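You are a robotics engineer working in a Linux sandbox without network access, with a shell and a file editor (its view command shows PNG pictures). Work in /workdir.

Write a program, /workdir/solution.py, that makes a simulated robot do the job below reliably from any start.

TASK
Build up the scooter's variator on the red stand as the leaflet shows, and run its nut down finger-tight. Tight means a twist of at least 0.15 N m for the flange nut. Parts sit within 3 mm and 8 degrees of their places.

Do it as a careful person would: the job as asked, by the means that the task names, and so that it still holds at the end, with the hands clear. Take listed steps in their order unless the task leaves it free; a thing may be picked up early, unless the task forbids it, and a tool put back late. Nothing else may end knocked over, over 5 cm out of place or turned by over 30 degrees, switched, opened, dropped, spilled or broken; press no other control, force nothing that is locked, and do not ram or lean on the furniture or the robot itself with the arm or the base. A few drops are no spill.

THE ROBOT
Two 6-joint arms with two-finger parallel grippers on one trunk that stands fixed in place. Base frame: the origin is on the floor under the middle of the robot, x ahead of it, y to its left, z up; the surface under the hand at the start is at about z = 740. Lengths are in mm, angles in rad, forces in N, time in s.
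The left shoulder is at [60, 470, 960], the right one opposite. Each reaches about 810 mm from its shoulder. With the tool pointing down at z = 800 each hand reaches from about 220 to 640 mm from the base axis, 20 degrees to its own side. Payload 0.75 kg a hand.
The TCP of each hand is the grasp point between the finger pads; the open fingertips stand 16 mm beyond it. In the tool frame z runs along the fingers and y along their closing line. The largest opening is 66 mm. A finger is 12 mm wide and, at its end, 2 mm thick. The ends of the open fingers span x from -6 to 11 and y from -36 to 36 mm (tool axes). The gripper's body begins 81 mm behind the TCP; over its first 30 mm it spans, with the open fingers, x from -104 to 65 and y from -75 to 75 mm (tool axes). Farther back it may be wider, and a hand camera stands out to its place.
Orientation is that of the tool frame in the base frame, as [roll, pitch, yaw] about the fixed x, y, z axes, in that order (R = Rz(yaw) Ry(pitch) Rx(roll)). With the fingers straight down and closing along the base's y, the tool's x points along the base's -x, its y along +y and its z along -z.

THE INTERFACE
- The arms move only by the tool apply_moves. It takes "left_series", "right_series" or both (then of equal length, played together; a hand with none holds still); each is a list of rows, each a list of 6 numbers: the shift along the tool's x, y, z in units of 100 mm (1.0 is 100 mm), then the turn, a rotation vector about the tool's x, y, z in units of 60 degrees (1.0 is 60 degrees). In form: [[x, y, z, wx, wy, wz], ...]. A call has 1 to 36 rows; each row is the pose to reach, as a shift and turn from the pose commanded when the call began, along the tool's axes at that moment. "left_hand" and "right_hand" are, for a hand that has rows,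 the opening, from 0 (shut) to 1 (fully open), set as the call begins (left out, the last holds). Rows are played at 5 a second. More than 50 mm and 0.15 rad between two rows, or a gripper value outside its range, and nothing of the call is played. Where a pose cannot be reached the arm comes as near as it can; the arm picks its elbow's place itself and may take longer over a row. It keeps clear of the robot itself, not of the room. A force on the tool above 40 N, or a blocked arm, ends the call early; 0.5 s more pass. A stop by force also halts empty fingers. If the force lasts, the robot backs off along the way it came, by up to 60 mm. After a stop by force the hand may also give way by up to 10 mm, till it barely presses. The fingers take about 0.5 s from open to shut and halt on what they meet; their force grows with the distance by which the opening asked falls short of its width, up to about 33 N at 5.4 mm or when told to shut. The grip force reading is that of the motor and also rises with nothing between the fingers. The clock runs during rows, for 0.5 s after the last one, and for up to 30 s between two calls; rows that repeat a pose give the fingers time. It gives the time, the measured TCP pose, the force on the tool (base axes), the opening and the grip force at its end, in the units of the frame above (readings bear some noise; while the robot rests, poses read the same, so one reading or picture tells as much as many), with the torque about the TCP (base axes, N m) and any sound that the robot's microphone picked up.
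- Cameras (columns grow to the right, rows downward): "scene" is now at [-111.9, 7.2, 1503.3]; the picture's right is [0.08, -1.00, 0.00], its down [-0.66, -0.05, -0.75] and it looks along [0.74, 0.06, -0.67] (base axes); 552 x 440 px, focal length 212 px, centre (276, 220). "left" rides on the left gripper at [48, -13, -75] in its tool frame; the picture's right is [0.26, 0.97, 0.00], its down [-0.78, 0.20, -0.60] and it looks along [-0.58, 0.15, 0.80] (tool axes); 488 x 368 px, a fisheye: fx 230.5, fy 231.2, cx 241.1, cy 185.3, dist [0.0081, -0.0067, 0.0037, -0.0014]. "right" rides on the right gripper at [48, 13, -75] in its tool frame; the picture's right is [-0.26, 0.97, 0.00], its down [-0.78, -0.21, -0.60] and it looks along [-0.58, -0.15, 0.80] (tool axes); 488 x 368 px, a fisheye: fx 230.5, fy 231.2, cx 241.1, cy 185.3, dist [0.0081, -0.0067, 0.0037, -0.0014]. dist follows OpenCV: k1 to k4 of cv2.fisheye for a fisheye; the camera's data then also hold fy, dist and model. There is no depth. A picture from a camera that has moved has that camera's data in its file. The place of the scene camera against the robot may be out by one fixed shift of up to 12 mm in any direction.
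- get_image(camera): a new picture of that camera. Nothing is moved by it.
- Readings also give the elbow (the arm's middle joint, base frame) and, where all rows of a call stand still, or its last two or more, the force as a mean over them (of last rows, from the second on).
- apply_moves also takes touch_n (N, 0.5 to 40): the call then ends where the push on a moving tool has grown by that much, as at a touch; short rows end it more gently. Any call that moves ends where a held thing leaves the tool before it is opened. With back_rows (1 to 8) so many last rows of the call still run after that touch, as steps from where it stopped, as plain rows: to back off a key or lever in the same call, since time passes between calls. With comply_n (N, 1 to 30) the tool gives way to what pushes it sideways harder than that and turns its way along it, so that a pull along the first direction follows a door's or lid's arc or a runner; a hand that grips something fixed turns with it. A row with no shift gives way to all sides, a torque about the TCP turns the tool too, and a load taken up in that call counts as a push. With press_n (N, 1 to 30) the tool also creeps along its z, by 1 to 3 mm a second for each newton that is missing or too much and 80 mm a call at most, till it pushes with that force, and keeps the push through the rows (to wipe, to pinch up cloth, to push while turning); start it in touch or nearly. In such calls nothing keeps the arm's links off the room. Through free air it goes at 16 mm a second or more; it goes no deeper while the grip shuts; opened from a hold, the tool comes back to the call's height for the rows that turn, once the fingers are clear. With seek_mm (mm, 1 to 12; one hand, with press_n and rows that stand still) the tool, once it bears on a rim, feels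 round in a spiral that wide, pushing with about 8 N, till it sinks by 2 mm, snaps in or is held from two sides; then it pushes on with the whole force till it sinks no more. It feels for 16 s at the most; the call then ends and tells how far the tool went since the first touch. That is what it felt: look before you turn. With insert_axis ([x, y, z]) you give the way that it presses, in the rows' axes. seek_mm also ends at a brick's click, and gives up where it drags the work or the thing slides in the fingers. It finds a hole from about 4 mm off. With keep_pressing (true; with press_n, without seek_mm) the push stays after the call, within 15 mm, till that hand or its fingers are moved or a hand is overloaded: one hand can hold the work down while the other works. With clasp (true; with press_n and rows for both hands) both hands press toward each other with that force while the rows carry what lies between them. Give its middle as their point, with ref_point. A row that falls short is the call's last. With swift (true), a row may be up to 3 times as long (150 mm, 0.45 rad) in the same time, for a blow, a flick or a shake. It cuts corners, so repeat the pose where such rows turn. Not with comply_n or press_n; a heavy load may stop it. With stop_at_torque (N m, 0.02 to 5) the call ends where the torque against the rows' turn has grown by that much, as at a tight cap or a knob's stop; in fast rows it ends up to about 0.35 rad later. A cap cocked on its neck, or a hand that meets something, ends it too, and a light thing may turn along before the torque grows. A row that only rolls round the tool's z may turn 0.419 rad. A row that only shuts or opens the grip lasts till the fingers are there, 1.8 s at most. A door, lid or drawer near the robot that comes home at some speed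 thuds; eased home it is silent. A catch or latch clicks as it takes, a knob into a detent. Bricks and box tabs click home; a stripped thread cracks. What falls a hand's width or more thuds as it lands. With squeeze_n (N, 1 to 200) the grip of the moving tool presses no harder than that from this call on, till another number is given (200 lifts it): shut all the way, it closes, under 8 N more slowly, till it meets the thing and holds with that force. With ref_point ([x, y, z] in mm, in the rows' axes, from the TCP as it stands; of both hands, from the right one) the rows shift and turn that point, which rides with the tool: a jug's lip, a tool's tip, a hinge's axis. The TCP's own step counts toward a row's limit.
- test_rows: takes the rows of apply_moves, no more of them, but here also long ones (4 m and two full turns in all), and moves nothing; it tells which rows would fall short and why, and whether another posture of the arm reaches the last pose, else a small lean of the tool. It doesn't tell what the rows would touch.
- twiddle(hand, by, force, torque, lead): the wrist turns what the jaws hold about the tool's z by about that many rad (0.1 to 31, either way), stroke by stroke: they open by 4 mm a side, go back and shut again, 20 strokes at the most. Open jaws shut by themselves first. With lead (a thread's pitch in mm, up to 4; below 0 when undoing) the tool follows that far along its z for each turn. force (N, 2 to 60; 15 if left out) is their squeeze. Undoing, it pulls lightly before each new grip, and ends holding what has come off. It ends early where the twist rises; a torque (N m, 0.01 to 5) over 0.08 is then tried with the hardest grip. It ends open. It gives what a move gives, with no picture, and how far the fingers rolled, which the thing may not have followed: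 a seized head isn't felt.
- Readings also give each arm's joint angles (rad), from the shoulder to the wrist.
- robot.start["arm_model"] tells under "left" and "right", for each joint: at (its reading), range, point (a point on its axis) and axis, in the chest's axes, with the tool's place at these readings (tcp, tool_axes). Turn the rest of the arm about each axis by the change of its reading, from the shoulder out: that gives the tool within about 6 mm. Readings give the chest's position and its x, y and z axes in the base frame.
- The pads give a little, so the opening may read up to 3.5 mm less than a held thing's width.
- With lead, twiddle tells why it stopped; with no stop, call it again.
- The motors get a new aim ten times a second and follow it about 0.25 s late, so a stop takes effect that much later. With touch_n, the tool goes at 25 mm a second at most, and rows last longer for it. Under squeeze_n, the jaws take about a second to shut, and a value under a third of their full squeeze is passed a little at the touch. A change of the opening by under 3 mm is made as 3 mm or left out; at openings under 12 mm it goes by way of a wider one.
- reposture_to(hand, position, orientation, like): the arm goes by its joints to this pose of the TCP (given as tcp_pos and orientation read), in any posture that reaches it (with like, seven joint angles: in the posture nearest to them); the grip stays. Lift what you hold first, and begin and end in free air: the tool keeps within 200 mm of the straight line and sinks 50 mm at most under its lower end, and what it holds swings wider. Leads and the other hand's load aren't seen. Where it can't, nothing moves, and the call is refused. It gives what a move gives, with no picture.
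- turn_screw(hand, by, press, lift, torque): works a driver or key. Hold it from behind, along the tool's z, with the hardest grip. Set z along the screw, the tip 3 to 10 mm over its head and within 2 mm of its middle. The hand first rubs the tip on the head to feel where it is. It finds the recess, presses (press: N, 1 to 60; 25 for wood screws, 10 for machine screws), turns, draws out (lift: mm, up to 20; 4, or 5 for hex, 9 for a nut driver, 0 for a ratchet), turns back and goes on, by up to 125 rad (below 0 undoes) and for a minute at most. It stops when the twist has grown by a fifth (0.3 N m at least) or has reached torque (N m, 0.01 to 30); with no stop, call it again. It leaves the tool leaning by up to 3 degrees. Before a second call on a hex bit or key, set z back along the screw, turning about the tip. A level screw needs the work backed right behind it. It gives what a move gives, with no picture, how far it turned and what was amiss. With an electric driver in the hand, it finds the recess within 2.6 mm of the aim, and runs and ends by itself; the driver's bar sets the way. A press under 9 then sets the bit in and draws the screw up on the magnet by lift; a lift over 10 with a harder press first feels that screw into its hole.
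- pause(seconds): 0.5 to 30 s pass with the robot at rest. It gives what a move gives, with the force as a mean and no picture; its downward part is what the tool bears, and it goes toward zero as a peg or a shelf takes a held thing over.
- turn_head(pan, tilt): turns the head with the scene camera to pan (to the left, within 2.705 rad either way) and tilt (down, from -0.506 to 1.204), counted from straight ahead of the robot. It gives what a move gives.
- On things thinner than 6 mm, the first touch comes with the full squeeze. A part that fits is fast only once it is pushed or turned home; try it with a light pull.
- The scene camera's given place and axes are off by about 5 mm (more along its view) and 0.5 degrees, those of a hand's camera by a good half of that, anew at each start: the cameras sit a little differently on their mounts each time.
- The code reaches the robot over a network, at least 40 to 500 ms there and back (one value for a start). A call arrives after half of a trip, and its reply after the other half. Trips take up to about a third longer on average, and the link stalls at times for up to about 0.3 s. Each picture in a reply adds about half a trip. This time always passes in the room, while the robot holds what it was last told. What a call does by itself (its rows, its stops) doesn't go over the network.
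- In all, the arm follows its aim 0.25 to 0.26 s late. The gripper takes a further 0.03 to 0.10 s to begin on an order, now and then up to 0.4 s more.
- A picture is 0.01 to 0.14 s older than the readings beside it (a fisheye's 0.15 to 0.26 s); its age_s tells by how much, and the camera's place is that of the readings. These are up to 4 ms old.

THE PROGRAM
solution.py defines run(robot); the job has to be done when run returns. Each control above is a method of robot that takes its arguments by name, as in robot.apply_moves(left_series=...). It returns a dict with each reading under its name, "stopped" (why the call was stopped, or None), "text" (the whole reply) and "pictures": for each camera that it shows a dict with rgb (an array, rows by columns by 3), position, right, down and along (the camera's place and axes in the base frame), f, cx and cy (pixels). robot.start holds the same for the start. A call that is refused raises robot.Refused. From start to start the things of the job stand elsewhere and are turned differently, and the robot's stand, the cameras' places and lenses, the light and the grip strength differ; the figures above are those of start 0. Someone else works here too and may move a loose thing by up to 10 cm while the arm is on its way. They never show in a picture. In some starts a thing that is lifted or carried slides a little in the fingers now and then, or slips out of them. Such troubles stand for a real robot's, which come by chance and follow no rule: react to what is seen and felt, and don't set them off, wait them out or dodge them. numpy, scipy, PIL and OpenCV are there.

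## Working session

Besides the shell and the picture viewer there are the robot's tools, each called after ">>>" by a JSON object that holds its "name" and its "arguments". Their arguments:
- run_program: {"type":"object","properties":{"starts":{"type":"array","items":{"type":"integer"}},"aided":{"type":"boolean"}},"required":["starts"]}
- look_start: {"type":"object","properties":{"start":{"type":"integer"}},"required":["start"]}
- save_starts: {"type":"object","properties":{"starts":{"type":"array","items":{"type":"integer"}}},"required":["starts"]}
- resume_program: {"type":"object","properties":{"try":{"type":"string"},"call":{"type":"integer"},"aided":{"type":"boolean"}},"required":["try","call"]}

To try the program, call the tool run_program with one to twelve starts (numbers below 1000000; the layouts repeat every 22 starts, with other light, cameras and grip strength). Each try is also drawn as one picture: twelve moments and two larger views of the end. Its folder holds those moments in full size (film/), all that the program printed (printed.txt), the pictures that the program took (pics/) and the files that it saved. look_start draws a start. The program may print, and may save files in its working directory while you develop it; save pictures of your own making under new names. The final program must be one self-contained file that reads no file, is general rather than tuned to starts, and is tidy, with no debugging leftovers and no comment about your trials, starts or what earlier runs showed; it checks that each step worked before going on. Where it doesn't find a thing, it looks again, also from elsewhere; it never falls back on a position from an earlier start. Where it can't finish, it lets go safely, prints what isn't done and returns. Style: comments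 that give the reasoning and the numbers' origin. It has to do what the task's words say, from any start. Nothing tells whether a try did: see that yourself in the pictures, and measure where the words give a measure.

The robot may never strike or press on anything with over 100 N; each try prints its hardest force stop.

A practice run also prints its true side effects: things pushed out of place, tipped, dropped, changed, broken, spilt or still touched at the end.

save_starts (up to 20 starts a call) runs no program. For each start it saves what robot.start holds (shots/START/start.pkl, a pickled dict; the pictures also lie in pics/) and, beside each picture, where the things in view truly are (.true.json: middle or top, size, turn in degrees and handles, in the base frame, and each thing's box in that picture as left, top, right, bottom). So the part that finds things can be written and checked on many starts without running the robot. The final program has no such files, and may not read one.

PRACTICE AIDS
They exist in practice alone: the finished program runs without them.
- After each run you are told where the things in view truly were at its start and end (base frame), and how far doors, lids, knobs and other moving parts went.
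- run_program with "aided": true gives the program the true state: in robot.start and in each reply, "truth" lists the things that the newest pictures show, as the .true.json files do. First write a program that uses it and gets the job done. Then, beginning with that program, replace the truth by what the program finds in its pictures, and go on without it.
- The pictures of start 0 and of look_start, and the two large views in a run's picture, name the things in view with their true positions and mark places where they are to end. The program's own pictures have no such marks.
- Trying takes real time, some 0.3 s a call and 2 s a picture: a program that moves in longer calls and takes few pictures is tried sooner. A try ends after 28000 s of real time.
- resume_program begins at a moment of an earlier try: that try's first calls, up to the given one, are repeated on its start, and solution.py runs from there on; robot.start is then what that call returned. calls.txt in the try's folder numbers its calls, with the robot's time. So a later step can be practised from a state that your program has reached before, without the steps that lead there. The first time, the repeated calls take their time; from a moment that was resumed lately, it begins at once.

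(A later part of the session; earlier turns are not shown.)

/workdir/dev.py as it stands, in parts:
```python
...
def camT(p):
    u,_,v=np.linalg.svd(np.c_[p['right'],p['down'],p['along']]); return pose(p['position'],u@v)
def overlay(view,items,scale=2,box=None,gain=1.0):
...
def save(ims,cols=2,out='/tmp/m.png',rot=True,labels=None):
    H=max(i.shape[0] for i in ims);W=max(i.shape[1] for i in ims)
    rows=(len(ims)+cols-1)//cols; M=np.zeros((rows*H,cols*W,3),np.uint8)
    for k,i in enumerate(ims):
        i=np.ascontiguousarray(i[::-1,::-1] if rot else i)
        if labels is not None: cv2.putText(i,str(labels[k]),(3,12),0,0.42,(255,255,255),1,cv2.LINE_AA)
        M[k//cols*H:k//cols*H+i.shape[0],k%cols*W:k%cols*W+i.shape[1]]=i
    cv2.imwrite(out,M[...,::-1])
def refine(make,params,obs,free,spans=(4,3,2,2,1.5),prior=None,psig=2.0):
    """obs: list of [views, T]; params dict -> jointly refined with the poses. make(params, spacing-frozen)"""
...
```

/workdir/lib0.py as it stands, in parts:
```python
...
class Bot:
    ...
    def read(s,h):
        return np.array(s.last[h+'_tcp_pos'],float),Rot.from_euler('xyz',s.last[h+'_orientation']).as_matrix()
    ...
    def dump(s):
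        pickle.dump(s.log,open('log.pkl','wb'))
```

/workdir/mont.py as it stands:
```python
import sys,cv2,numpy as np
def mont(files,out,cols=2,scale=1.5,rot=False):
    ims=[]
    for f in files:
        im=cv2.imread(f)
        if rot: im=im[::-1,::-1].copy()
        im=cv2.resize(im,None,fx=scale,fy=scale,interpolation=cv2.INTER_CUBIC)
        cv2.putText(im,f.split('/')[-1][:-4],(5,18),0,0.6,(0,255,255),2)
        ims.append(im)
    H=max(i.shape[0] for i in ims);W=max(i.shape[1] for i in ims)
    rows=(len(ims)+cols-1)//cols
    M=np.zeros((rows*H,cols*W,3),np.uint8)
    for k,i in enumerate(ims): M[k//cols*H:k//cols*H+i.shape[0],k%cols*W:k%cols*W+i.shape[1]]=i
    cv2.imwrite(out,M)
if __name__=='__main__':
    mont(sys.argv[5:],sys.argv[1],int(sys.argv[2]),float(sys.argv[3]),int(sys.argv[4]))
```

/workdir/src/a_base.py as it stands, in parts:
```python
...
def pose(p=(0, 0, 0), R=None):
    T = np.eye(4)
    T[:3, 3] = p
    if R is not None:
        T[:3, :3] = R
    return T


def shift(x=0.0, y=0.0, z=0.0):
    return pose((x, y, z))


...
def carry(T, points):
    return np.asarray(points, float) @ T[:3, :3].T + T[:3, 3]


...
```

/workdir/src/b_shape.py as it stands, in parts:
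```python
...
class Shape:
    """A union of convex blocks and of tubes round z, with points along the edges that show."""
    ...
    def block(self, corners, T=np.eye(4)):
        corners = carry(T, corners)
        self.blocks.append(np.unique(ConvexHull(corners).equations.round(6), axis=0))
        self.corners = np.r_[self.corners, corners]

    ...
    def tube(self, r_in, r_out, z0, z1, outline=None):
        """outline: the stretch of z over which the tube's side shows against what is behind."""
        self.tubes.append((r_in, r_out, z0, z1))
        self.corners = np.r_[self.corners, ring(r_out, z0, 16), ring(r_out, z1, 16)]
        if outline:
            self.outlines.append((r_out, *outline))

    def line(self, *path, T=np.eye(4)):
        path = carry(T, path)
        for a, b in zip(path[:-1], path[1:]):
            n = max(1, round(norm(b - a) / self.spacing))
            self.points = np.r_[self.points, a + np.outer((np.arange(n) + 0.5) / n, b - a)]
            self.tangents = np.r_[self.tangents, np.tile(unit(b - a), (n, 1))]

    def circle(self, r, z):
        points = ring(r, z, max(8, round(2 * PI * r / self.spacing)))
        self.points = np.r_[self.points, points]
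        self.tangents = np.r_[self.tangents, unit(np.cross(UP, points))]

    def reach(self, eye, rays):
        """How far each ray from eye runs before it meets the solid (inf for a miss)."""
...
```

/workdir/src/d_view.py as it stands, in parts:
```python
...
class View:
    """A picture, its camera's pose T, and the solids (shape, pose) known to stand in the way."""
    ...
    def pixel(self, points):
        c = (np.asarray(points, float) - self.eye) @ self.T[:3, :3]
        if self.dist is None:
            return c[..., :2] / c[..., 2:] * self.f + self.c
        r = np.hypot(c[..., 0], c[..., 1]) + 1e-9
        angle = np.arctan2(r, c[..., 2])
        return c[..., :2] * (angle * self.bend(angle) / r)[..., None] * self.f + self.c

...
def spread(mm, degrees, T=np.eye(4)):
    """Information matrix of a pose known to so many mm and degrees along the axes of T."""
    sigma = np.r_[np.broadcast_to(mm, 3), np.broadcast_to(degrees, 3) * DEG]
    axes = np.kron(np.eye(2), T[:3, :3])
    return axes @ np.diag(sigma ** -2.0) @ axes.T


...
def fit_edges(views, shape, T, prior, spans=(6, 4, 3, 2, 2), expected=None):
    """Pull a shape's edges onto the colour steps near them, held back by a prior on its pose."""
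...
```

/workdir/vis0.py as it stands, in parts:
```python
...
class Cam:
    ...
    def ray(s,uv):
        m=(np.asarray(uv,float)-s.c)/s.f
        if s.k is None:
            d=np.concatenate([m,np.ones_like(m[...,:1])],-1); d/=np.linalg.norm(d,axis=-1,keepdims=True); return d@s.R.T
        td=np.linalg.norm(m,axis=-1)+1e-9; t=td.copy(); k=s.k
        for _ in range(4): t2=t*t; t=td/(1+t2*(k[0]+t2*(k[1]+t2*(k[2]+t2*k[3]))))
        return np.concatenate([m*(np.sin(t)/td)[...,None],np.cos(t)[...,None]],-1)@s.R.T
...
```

View /tmp/m.png

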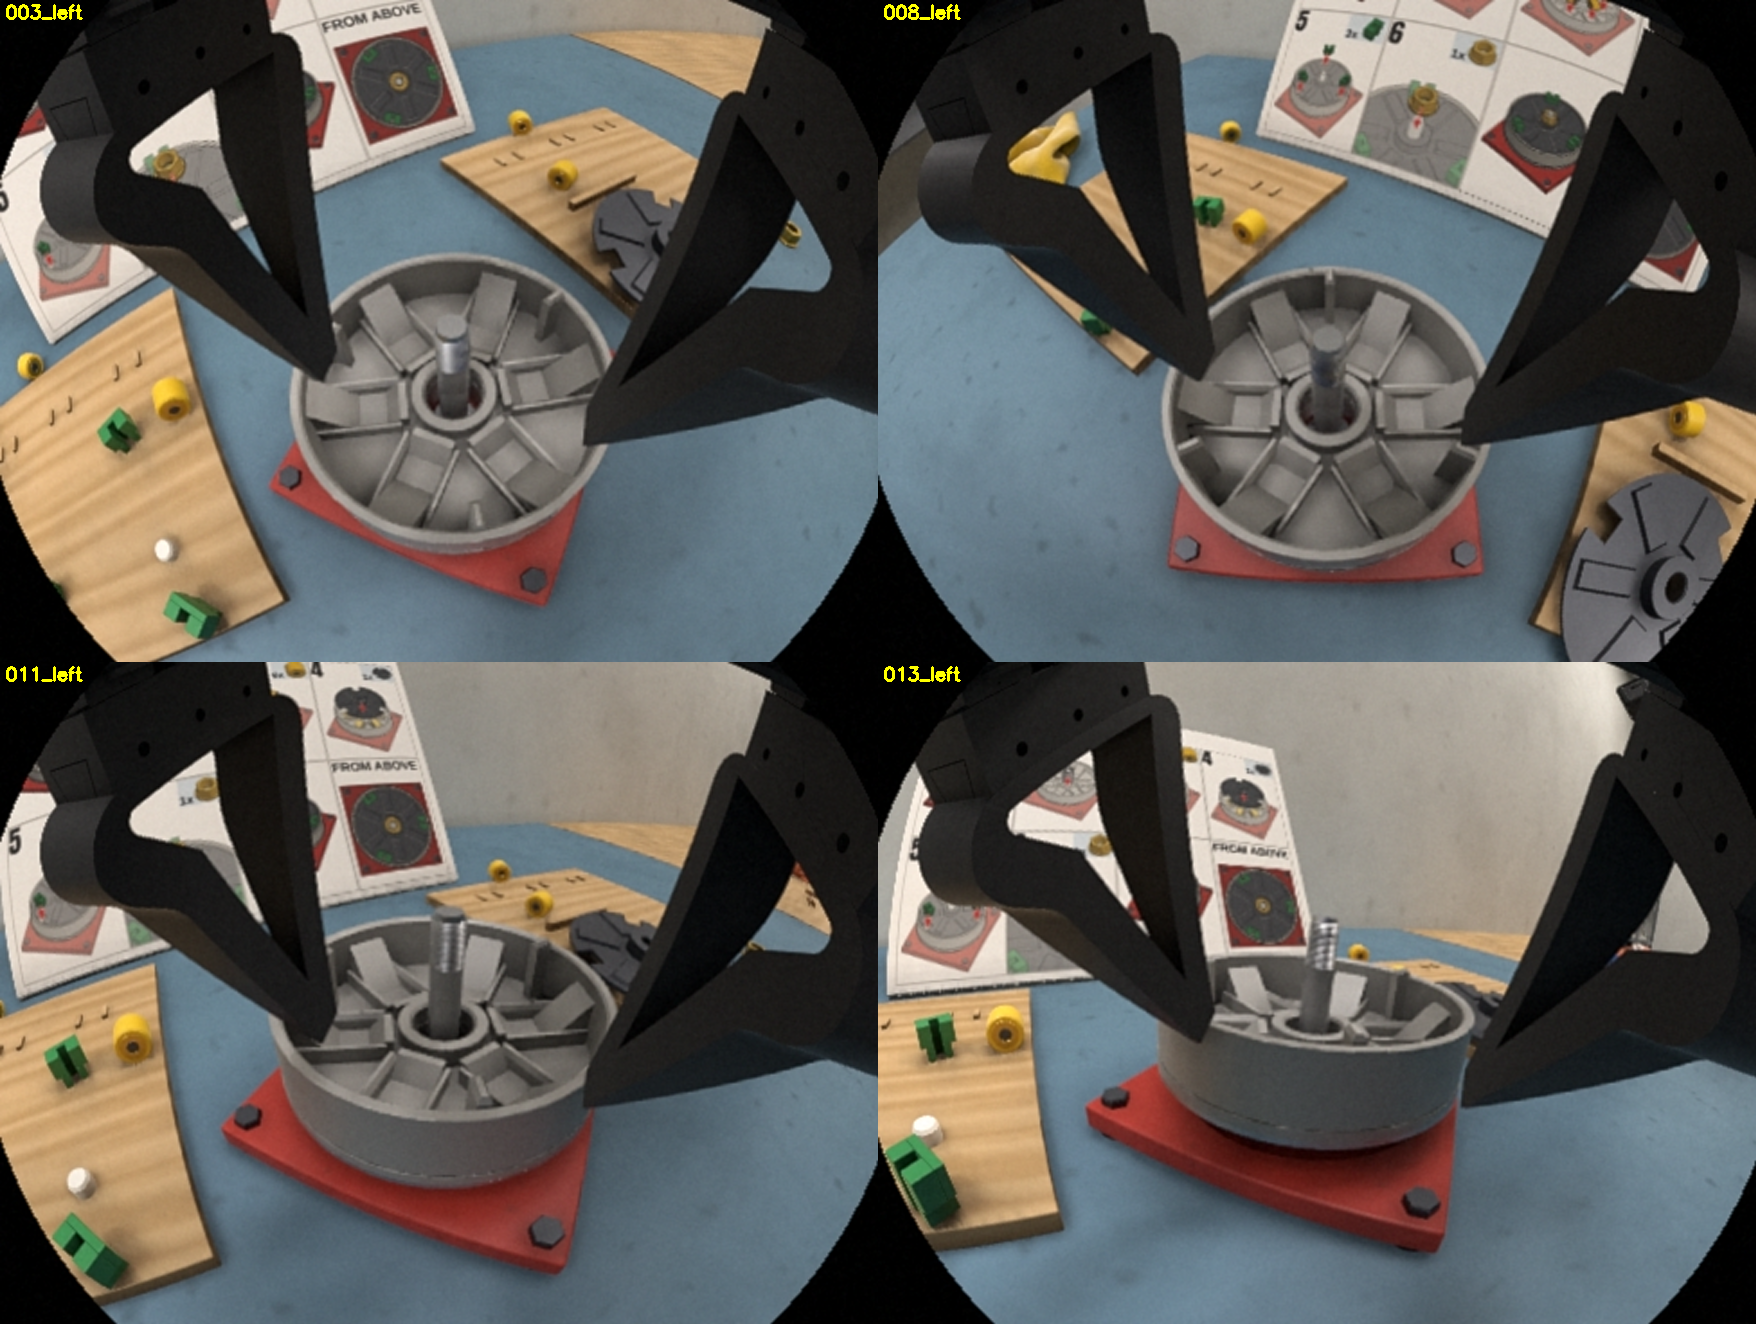

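View /tmp/m2.png

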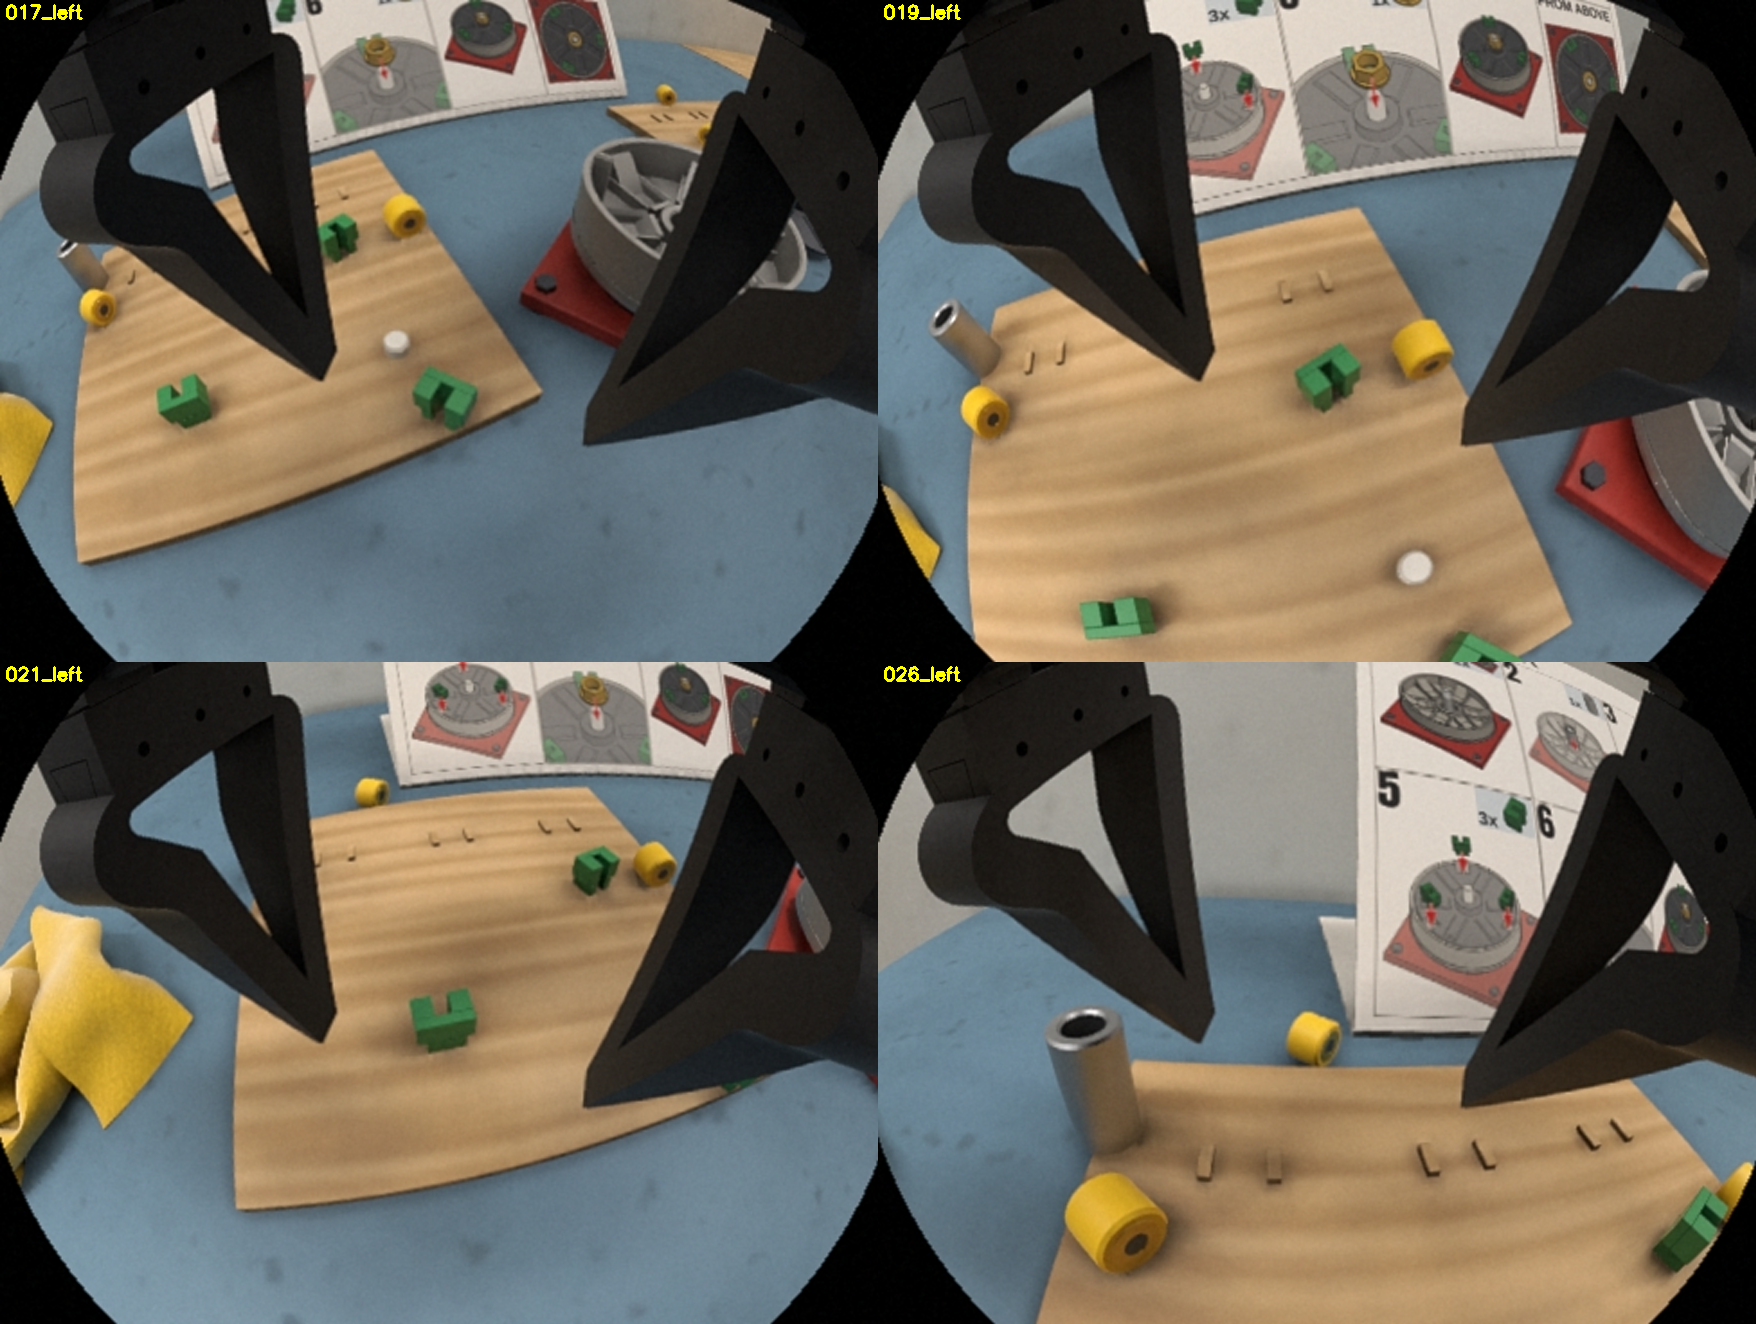

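```bash
cd /workdir; P=runs/005_start44/pics; python3 mont.py /tmp/m.png 3 1.3 1 $P/030_right.png $P/032_right.png $P/034_right.png $P/037_right.png $P/039_right.png $P/042_right.png
```

```text
(no output)
```

View /tmp/m.png

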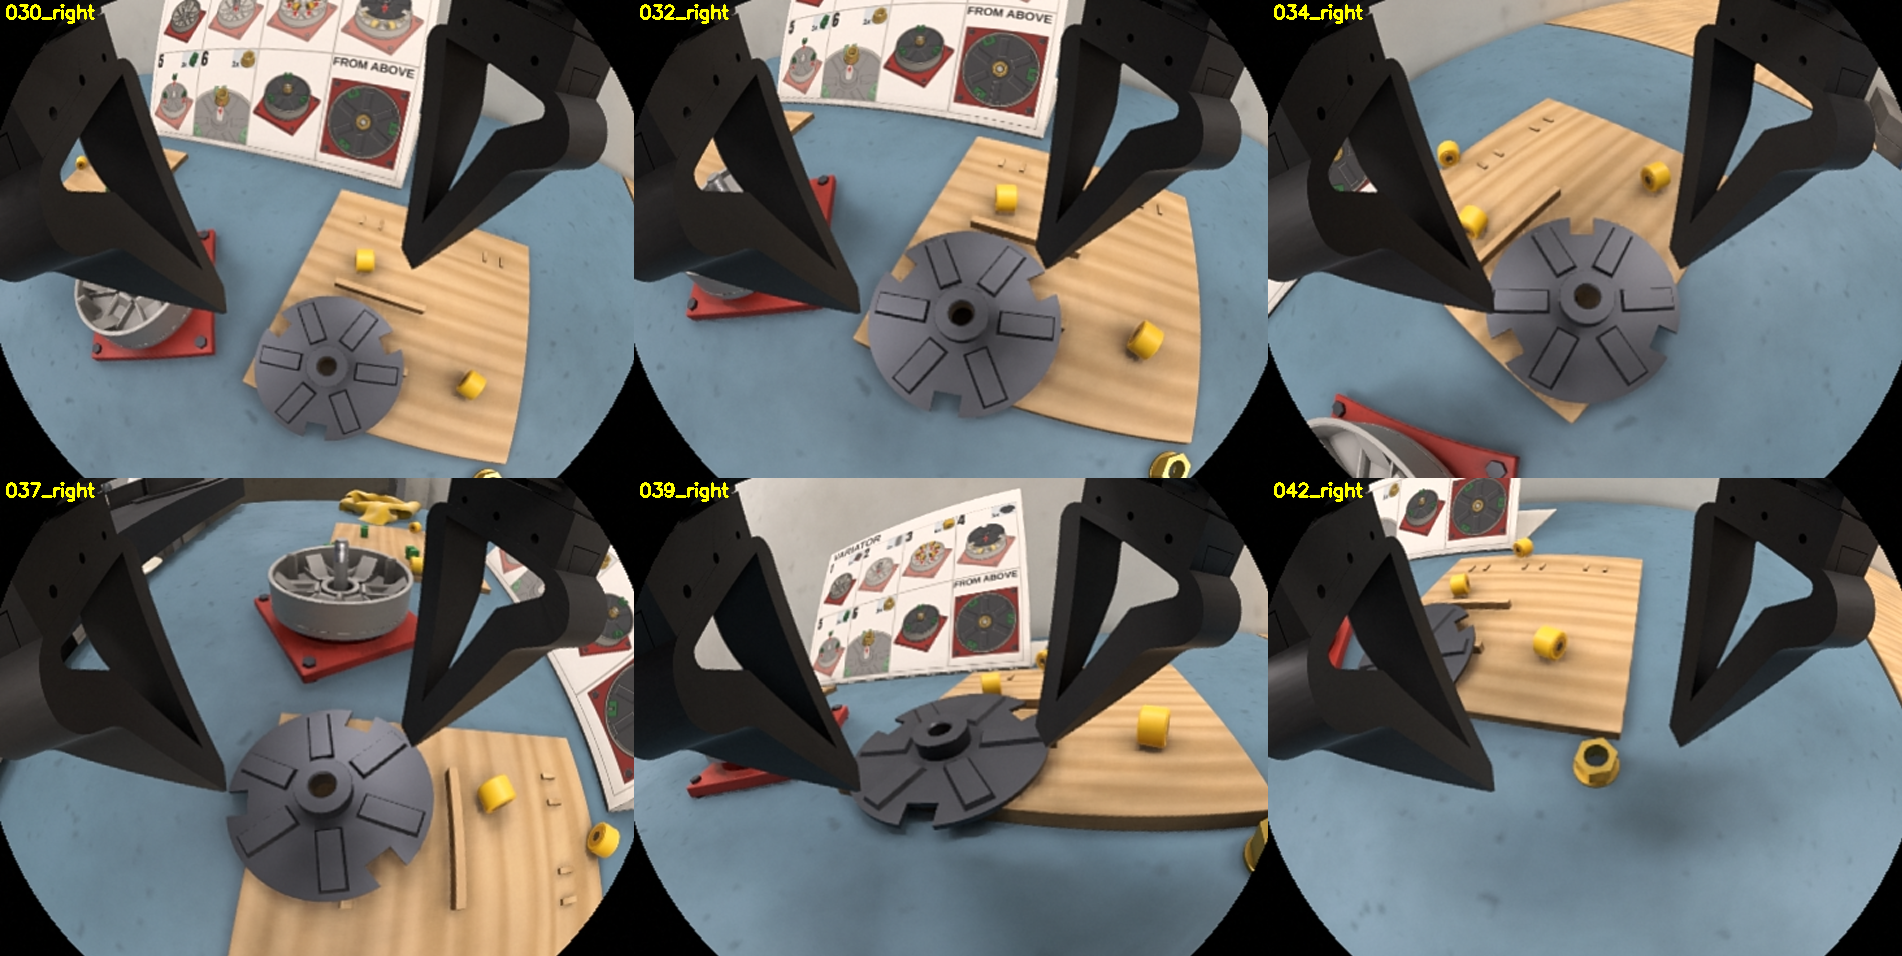

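```bash
cd /workdir; cat > t8.py <<'EOF'
from dev import *
import vis0
CAMR={'left':np.array([[0.2576,0.9662,0.0012],[-0.7754,0.2076,-0.5963],[-0.5765,0.1527,0.8027]]).T}
CAMR['right']=np.array([[-0.2576,0.9662,-0.0012],[-0.7754,-0.2076,-0.5963],[-0.5765,-0.1527,0.8027]]).T
def mount(h):
    u,_,v=np.linalg.svd(CAMR[h]); return pose([48,-13.3 if h=='left' else 13.3,-75],u@v)
def fingers(w):
    s=Shape(2.5)
    for side in(1,-1):
        M=shift(0,side*w/2,0)@np.diag([1,side,1,1.])
        s.block([(-1.6,-0.3,16),(9,-0.3,16),(-1.6,3,16),(9,3,16),(-25.5,6,-51),(20,24.5,-35),(20,4,-35),(-25,25,-51),(20,5,-60)],M)
        s.block([(x,y,z) for x in(-27,29) for y in(5,27) for z in(-37,-62)][4:]+[(-27,y,z) for y in (5,27) for z in(-50,-62)],M)
    s.box((-104,30),(-75,75),(-110,-61))
    return s
L=pickle.load(open('runs/005_start44/log.pkl','rb'))
OFF={'left':shift(0,-4.2,0),'right':shift(-2,0.5,0)}
def mkview(i,T=None):
    p=L[i]['pic'];h=L[i]['cam']; T=camT(p) if T is None else T
    return View(p,T,[(fingers(66),T@inv(mount(h))@OFF[h])])
if __name__=='__main__':
    cams=pickle.load(open('/tmp/cams.pkl','rb')); print(vars(cams[0]).keys())
    ims=[]
    for i in (0,10):
        v=mkview(i); uu,vv=np.meshgrid(np.arange(488),np.arange(368)); r=v.ray(np.c_[uu.ravel(),vv.ravel()]); m=np.isfinite(v.reach(r,v.screens)).reshape(368,488)
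        im=np.clip(v.rgb*1.5,0,255).astype(np.uint8); im[m&~ndimage.binary_erosion(m)]=(255,0,0); ims.append(cv2.resize(im,None,fx=1.5,fy=1.5))
    save(ims)
EOF
python3 t8.py; sed -n 1,40p vis0.py
```

```text
dict_keys(['rgb', 'p', 'R', 'f', 'c', 'k', 'p0', 'R0'])
import numpy as np, cv2, pickle
from scipy.spatial.transform import Rotation as Rot
from scipy.optimize import least_squares
from lib0 import *
class Cam:
    def __init__(s,p):
        s.rgb=p['rgb']; s.p=np.array(p['position'],float); R=np.c_[p['right'],p['down'],p['along']]
        u,_,v=np.linalg.svd(R); s.R=u@v; s.f=np.array([p['f'],p.get('fy',p['f'])]); s.c=np.array([p['cx'],p['cy']]); s.k=p.get('dist')
        s.p0,s.R0=s.p.copy(),s.R.copy()
    def set(s,x):
        s.p=s.p0+x[:3]; s.R=Rot.from_rotvec(x[3:6]).as_matrix()@s.R0; return s
    def proj(s,X):
        c=(np.asarray(X,float)-s.p)@s.R
        if s.k is None: return c[...,:2]/c[...,2:]*s.f+s.c
        r=np.hypot(c[...,0],c[...,1])+1e-9; t=np.arctan2(r,c[...,2]); t2=t*t; k=s.k
        td=t*(1+t2*(k[0]+t2*(k[1]+t2*(k[2]+t2*k[3]))))
        return c[...,:2]*(td/r)[...,None]*s.f+s.c
    def ray(s,uv):
        m=(np.asarray(uv,float)-s.c)/s.f
        if s.k is None:
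            d=np.concatenate([m,np.ones_like(m[...,:1])],-1); d/=np.linalg.norm(d,axis=-1,keepdims=True); return d@s.R.T
        td=np.linalg.norm(m,axis=-1)+1e-9; t=td.copy(); k=s.k
        for _ in range(4): t2=t*t; t=td/(1+t2*(k[0]+t2*(k[1]+t2*(k[2]+t2*k[3]))))
        return np.concatenate([m*(np.sin(t)/td)[...,None],np.cos(t)[...,None]],-1)@s.R.T
    def hit(s,uv,z):
        d=s.ray(uv); return s.p+d*((z-s.p[2])/d[...,2])[...,None]
def circ(r,z,n=90,c=(0,0)):
    a=np.linspace(0,2*np.pi,n+1); return np.c_[c[0]+r*np.cos(a),c[1]+r*np.sin(a),np.full(n+1,z)]
def seg(a,b,n=20): return np.linspace(a,b,n)
def draw(cam,lines,scale=2,col=(255,255,0),im=None):
    if im is None: im=cv2.resize(cam.rgb,None,fx=scale,fy=scale,interpolation=cv2.INTER_CUBIC)
    for L in lines:
        uv=(cam.proj(L)+0.5)*scale-0.5
        cv2.polylines(im,[np.round(uv*16).astype(np.int32)],False,col,1,cv2.LINE_AA,4)
    return im
def save(ims,cols=2,out='/tmp/m.png',rot=True):
    H=max(i.shape[0] for i in ims);W=max(i.shape[1] for i in ims)
    rows=(len(ims)+cols-1)//cols; M=np.zeros((rows*H,cols*W,3),np.uint8)
    for k,i in enumerate(ims):
        if rot: i=i[::-1,::-1]
```

View /tmp/m.png

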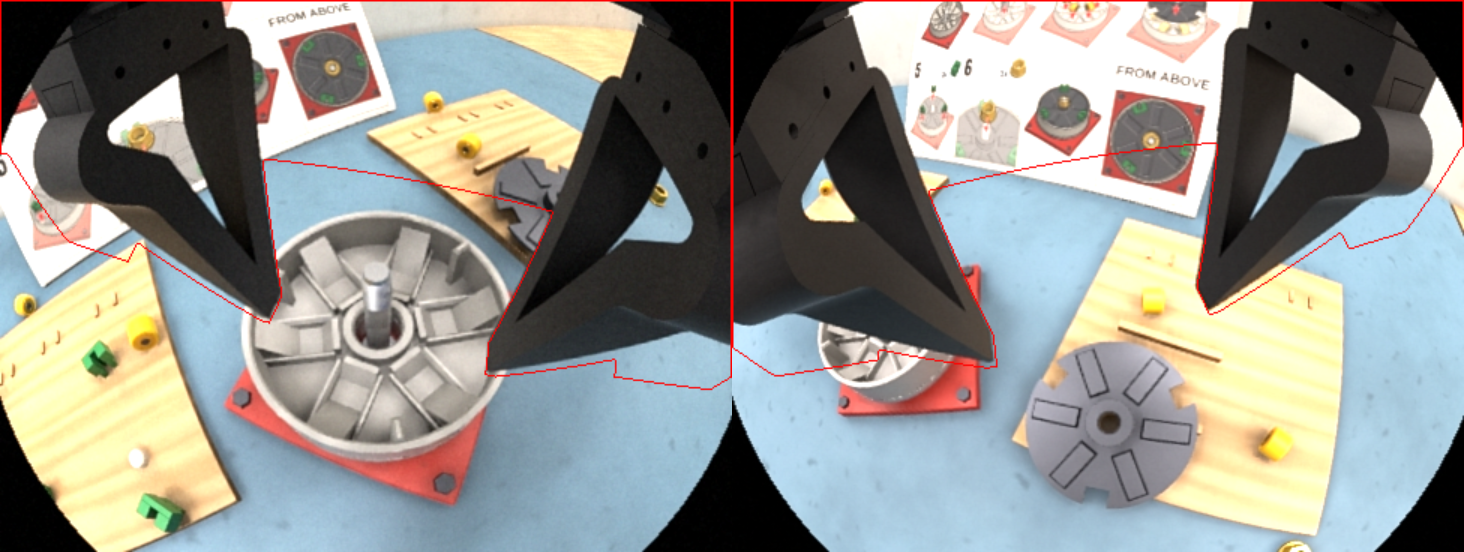

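```bash
cd /workdir; python3 - <<'EOF'
import re
s=open('t8.py').read()
a=s.index("        s.block([(-1.6"); b=s.index("    return s\nL=")
s=s[:a]+'''        s.block([(-1.6,-0.3,16),(9,-0.3,16),(-1.6,2.5,16),(9,2.8,16),(-25.5,6,-51),(19.5,24.5,-36),(20,6,-36),(-25,25,-51),(20,6,-60)],M)
        s.block([(x,y,z) for y in(6,26) for x,z in((19,-38),(26,-46),(27,-62),(-27,-52),(-30,-75),(20,-75))],M)
'''+s[b:]
open('t8.py','w').write(s)
EOF
cat > t9.py <<'EOF'
from t8 import *
g=dict(sq=65,zs=12,zs0=2.5,b=57,zb=15,rb=4.6,ro=60.5,ri=57.5,zr=57.5,zo=24,zf=30,hi=12,ho=16,zh=40,rs=6,zt=83,wi=9,wo=11,zw=38,w0=22,w1=55,si=19,so=21,ra=38,rb2=56,zra=50,wr=8,ribr=50,ribw=2,zrib=56)
def stand(g):
    s=Shape(3.0)
    q=g['sq']; s.box((-q,q),(-q,q),(g['zs0'],g['zs']))
    for k in range(4):
        T=rz(k*PI/2)
        s.line((q,-q,g['zs']),(q,q,g['zs']),T=T); s.line((q,-q,g['zs0']),(q,q,g['zs0']),T=T); s.line((q,q,g['zs0']),(q,q,g['zs']),T=T)
    s.tube(g['ri'],g['ro'],g['zo'],g['zr'],outline=(28,54)); s.tube(g['hi'],g['ro'],g['zo'],g['zf'])
    s.circle(g['ro'],g['zr']); s.circle(g['ri'],g['zr']); s.circle(g['ro'],g['zo'])
    s.tube(g['hi'],g['ho'],20,g['zh']); s.circle(g['hi'],g['zh']); s.circle(g['ho'],g['zh'])
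    s.tube(0,g['rs'],12,g['zt'],outline=(42,80)); s.circle(g['rs']-0.5,g['zt'])
    for k in range(6):
        T=rz((30+60*k)*DEG)
        for side in (1,-1):
            s.box((g['w0'],57),(side*g['wi'],side*g['wo']),(25,g['zw']),T)
            s.line((g['w0']+2,side*g['wi'],g['zw']),(g['w1']-3,side*g['wi'],g['zw']),T=T)
            s.line((g['w0']+2,side*g['wo'],g['zw']),(g['w1']-3,side*g['wo'],g['zw']),T=T)
            a=np.array((g['ra'],side*g['wr'],g['zf'])); b=np.array((g['rb2'],side*g['wr'],g['zra']))
            s.line(a*0.5+b*0.5,b,T=T)
        s.block([(x,y*g['wr'],z) for y in(1,-1) for x,z in((g['ra'],g['zf']),(g['rb2'],g['zra']),(g['rb2'],g['zra']-2))],T)
        s.line((g['rb2'],-g['wr'],g['zra']),(g['rb2'],g['wr'],g['zra']),T=T)
        s.line((g['ra'],-g['wr'],g['zf']),(g['ra'],g['wr'],g['zf']),T=T)
        s.box((g['si'],g['so']),(-9,9),(25,g['zw']),T)
        s.line((g['si'],-8,g['zw']),(g['si'],8,g['zw']),T=T); s.line((g['so'],-8,g['zw']),(g['so'],8,g['zw']),T=T)
    for k in range(3):
        T=rz(120*k*DEG); w=g['ribw']
        s.box((g['ribr'],58),(-w,w),(25,g['zrib']),T)
        for side in(1,-1): s.line((g['ribr'],side*w,32),(g['ribr'],side*w,g['zrib']),(57,side*w,g['zrib']),T=T)
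    return s
cams=pickle.load(open('/tmp/cams.pkl','rb'))
S=pose((459,47,740))@rz(33*DEG)
obs=[[[mkview(i,pose(c.p,c.R))],S.copy()] for i,c in enumerate(cams)]
if __name__=='__main__':
    for o in obs:
        f=fit_edges(o[0],stand(g),o[1],spread(5,3)); o[1]=f.T; print(f.agree,f.count)
    free=[k for k in g if k not in('sq','zt','b','zb','rb','w0','w1')]
    g=refine(stand,g,obs,free,spans=(3,3,2,2,1.5,1.5),prior=spread(5,3),psig=1.0)
    pickle.dump((g,[o[1] for o in obs]),open('/tmp/stand.pkl','wb'))
    save([overlay(o[0][0],[(stand(g),o[1])],4,box=(o[0][0].pixel(carry(o[1],(0,0,45))),105)) for o in [obs[i] for i in (0,2,3,4)]])
EOF
python3 t9.py
```

```text
0.63111985 830
0.6373065 796
0.5725391 839
0.569326 719
0.6175319 629
zs=11.25(0.20), zs0=2.62(0.23), ro=61.61(0.06), ri=58.45(0.07), zr=56.04(0.18), zo=24.18(0.21), zf=31.08(0.24), hi=12.53(0.08), ho=17.00(0.06), zh=39.92(0.19), rs=5.95(0.06), wi=9.65(0.03), wo=11.27(0.03), zw=38.10(0.18), si=18.93(0.06), so=22.14(0.06), ra=39.58(0.07), rb2=57.09(0.10), zra=49.36(0.20), wr=8.37(0.05), ribr=48.64(0.09), ribw=2.09(0.06), zrib=57.15(0.25) agree 0.85
```

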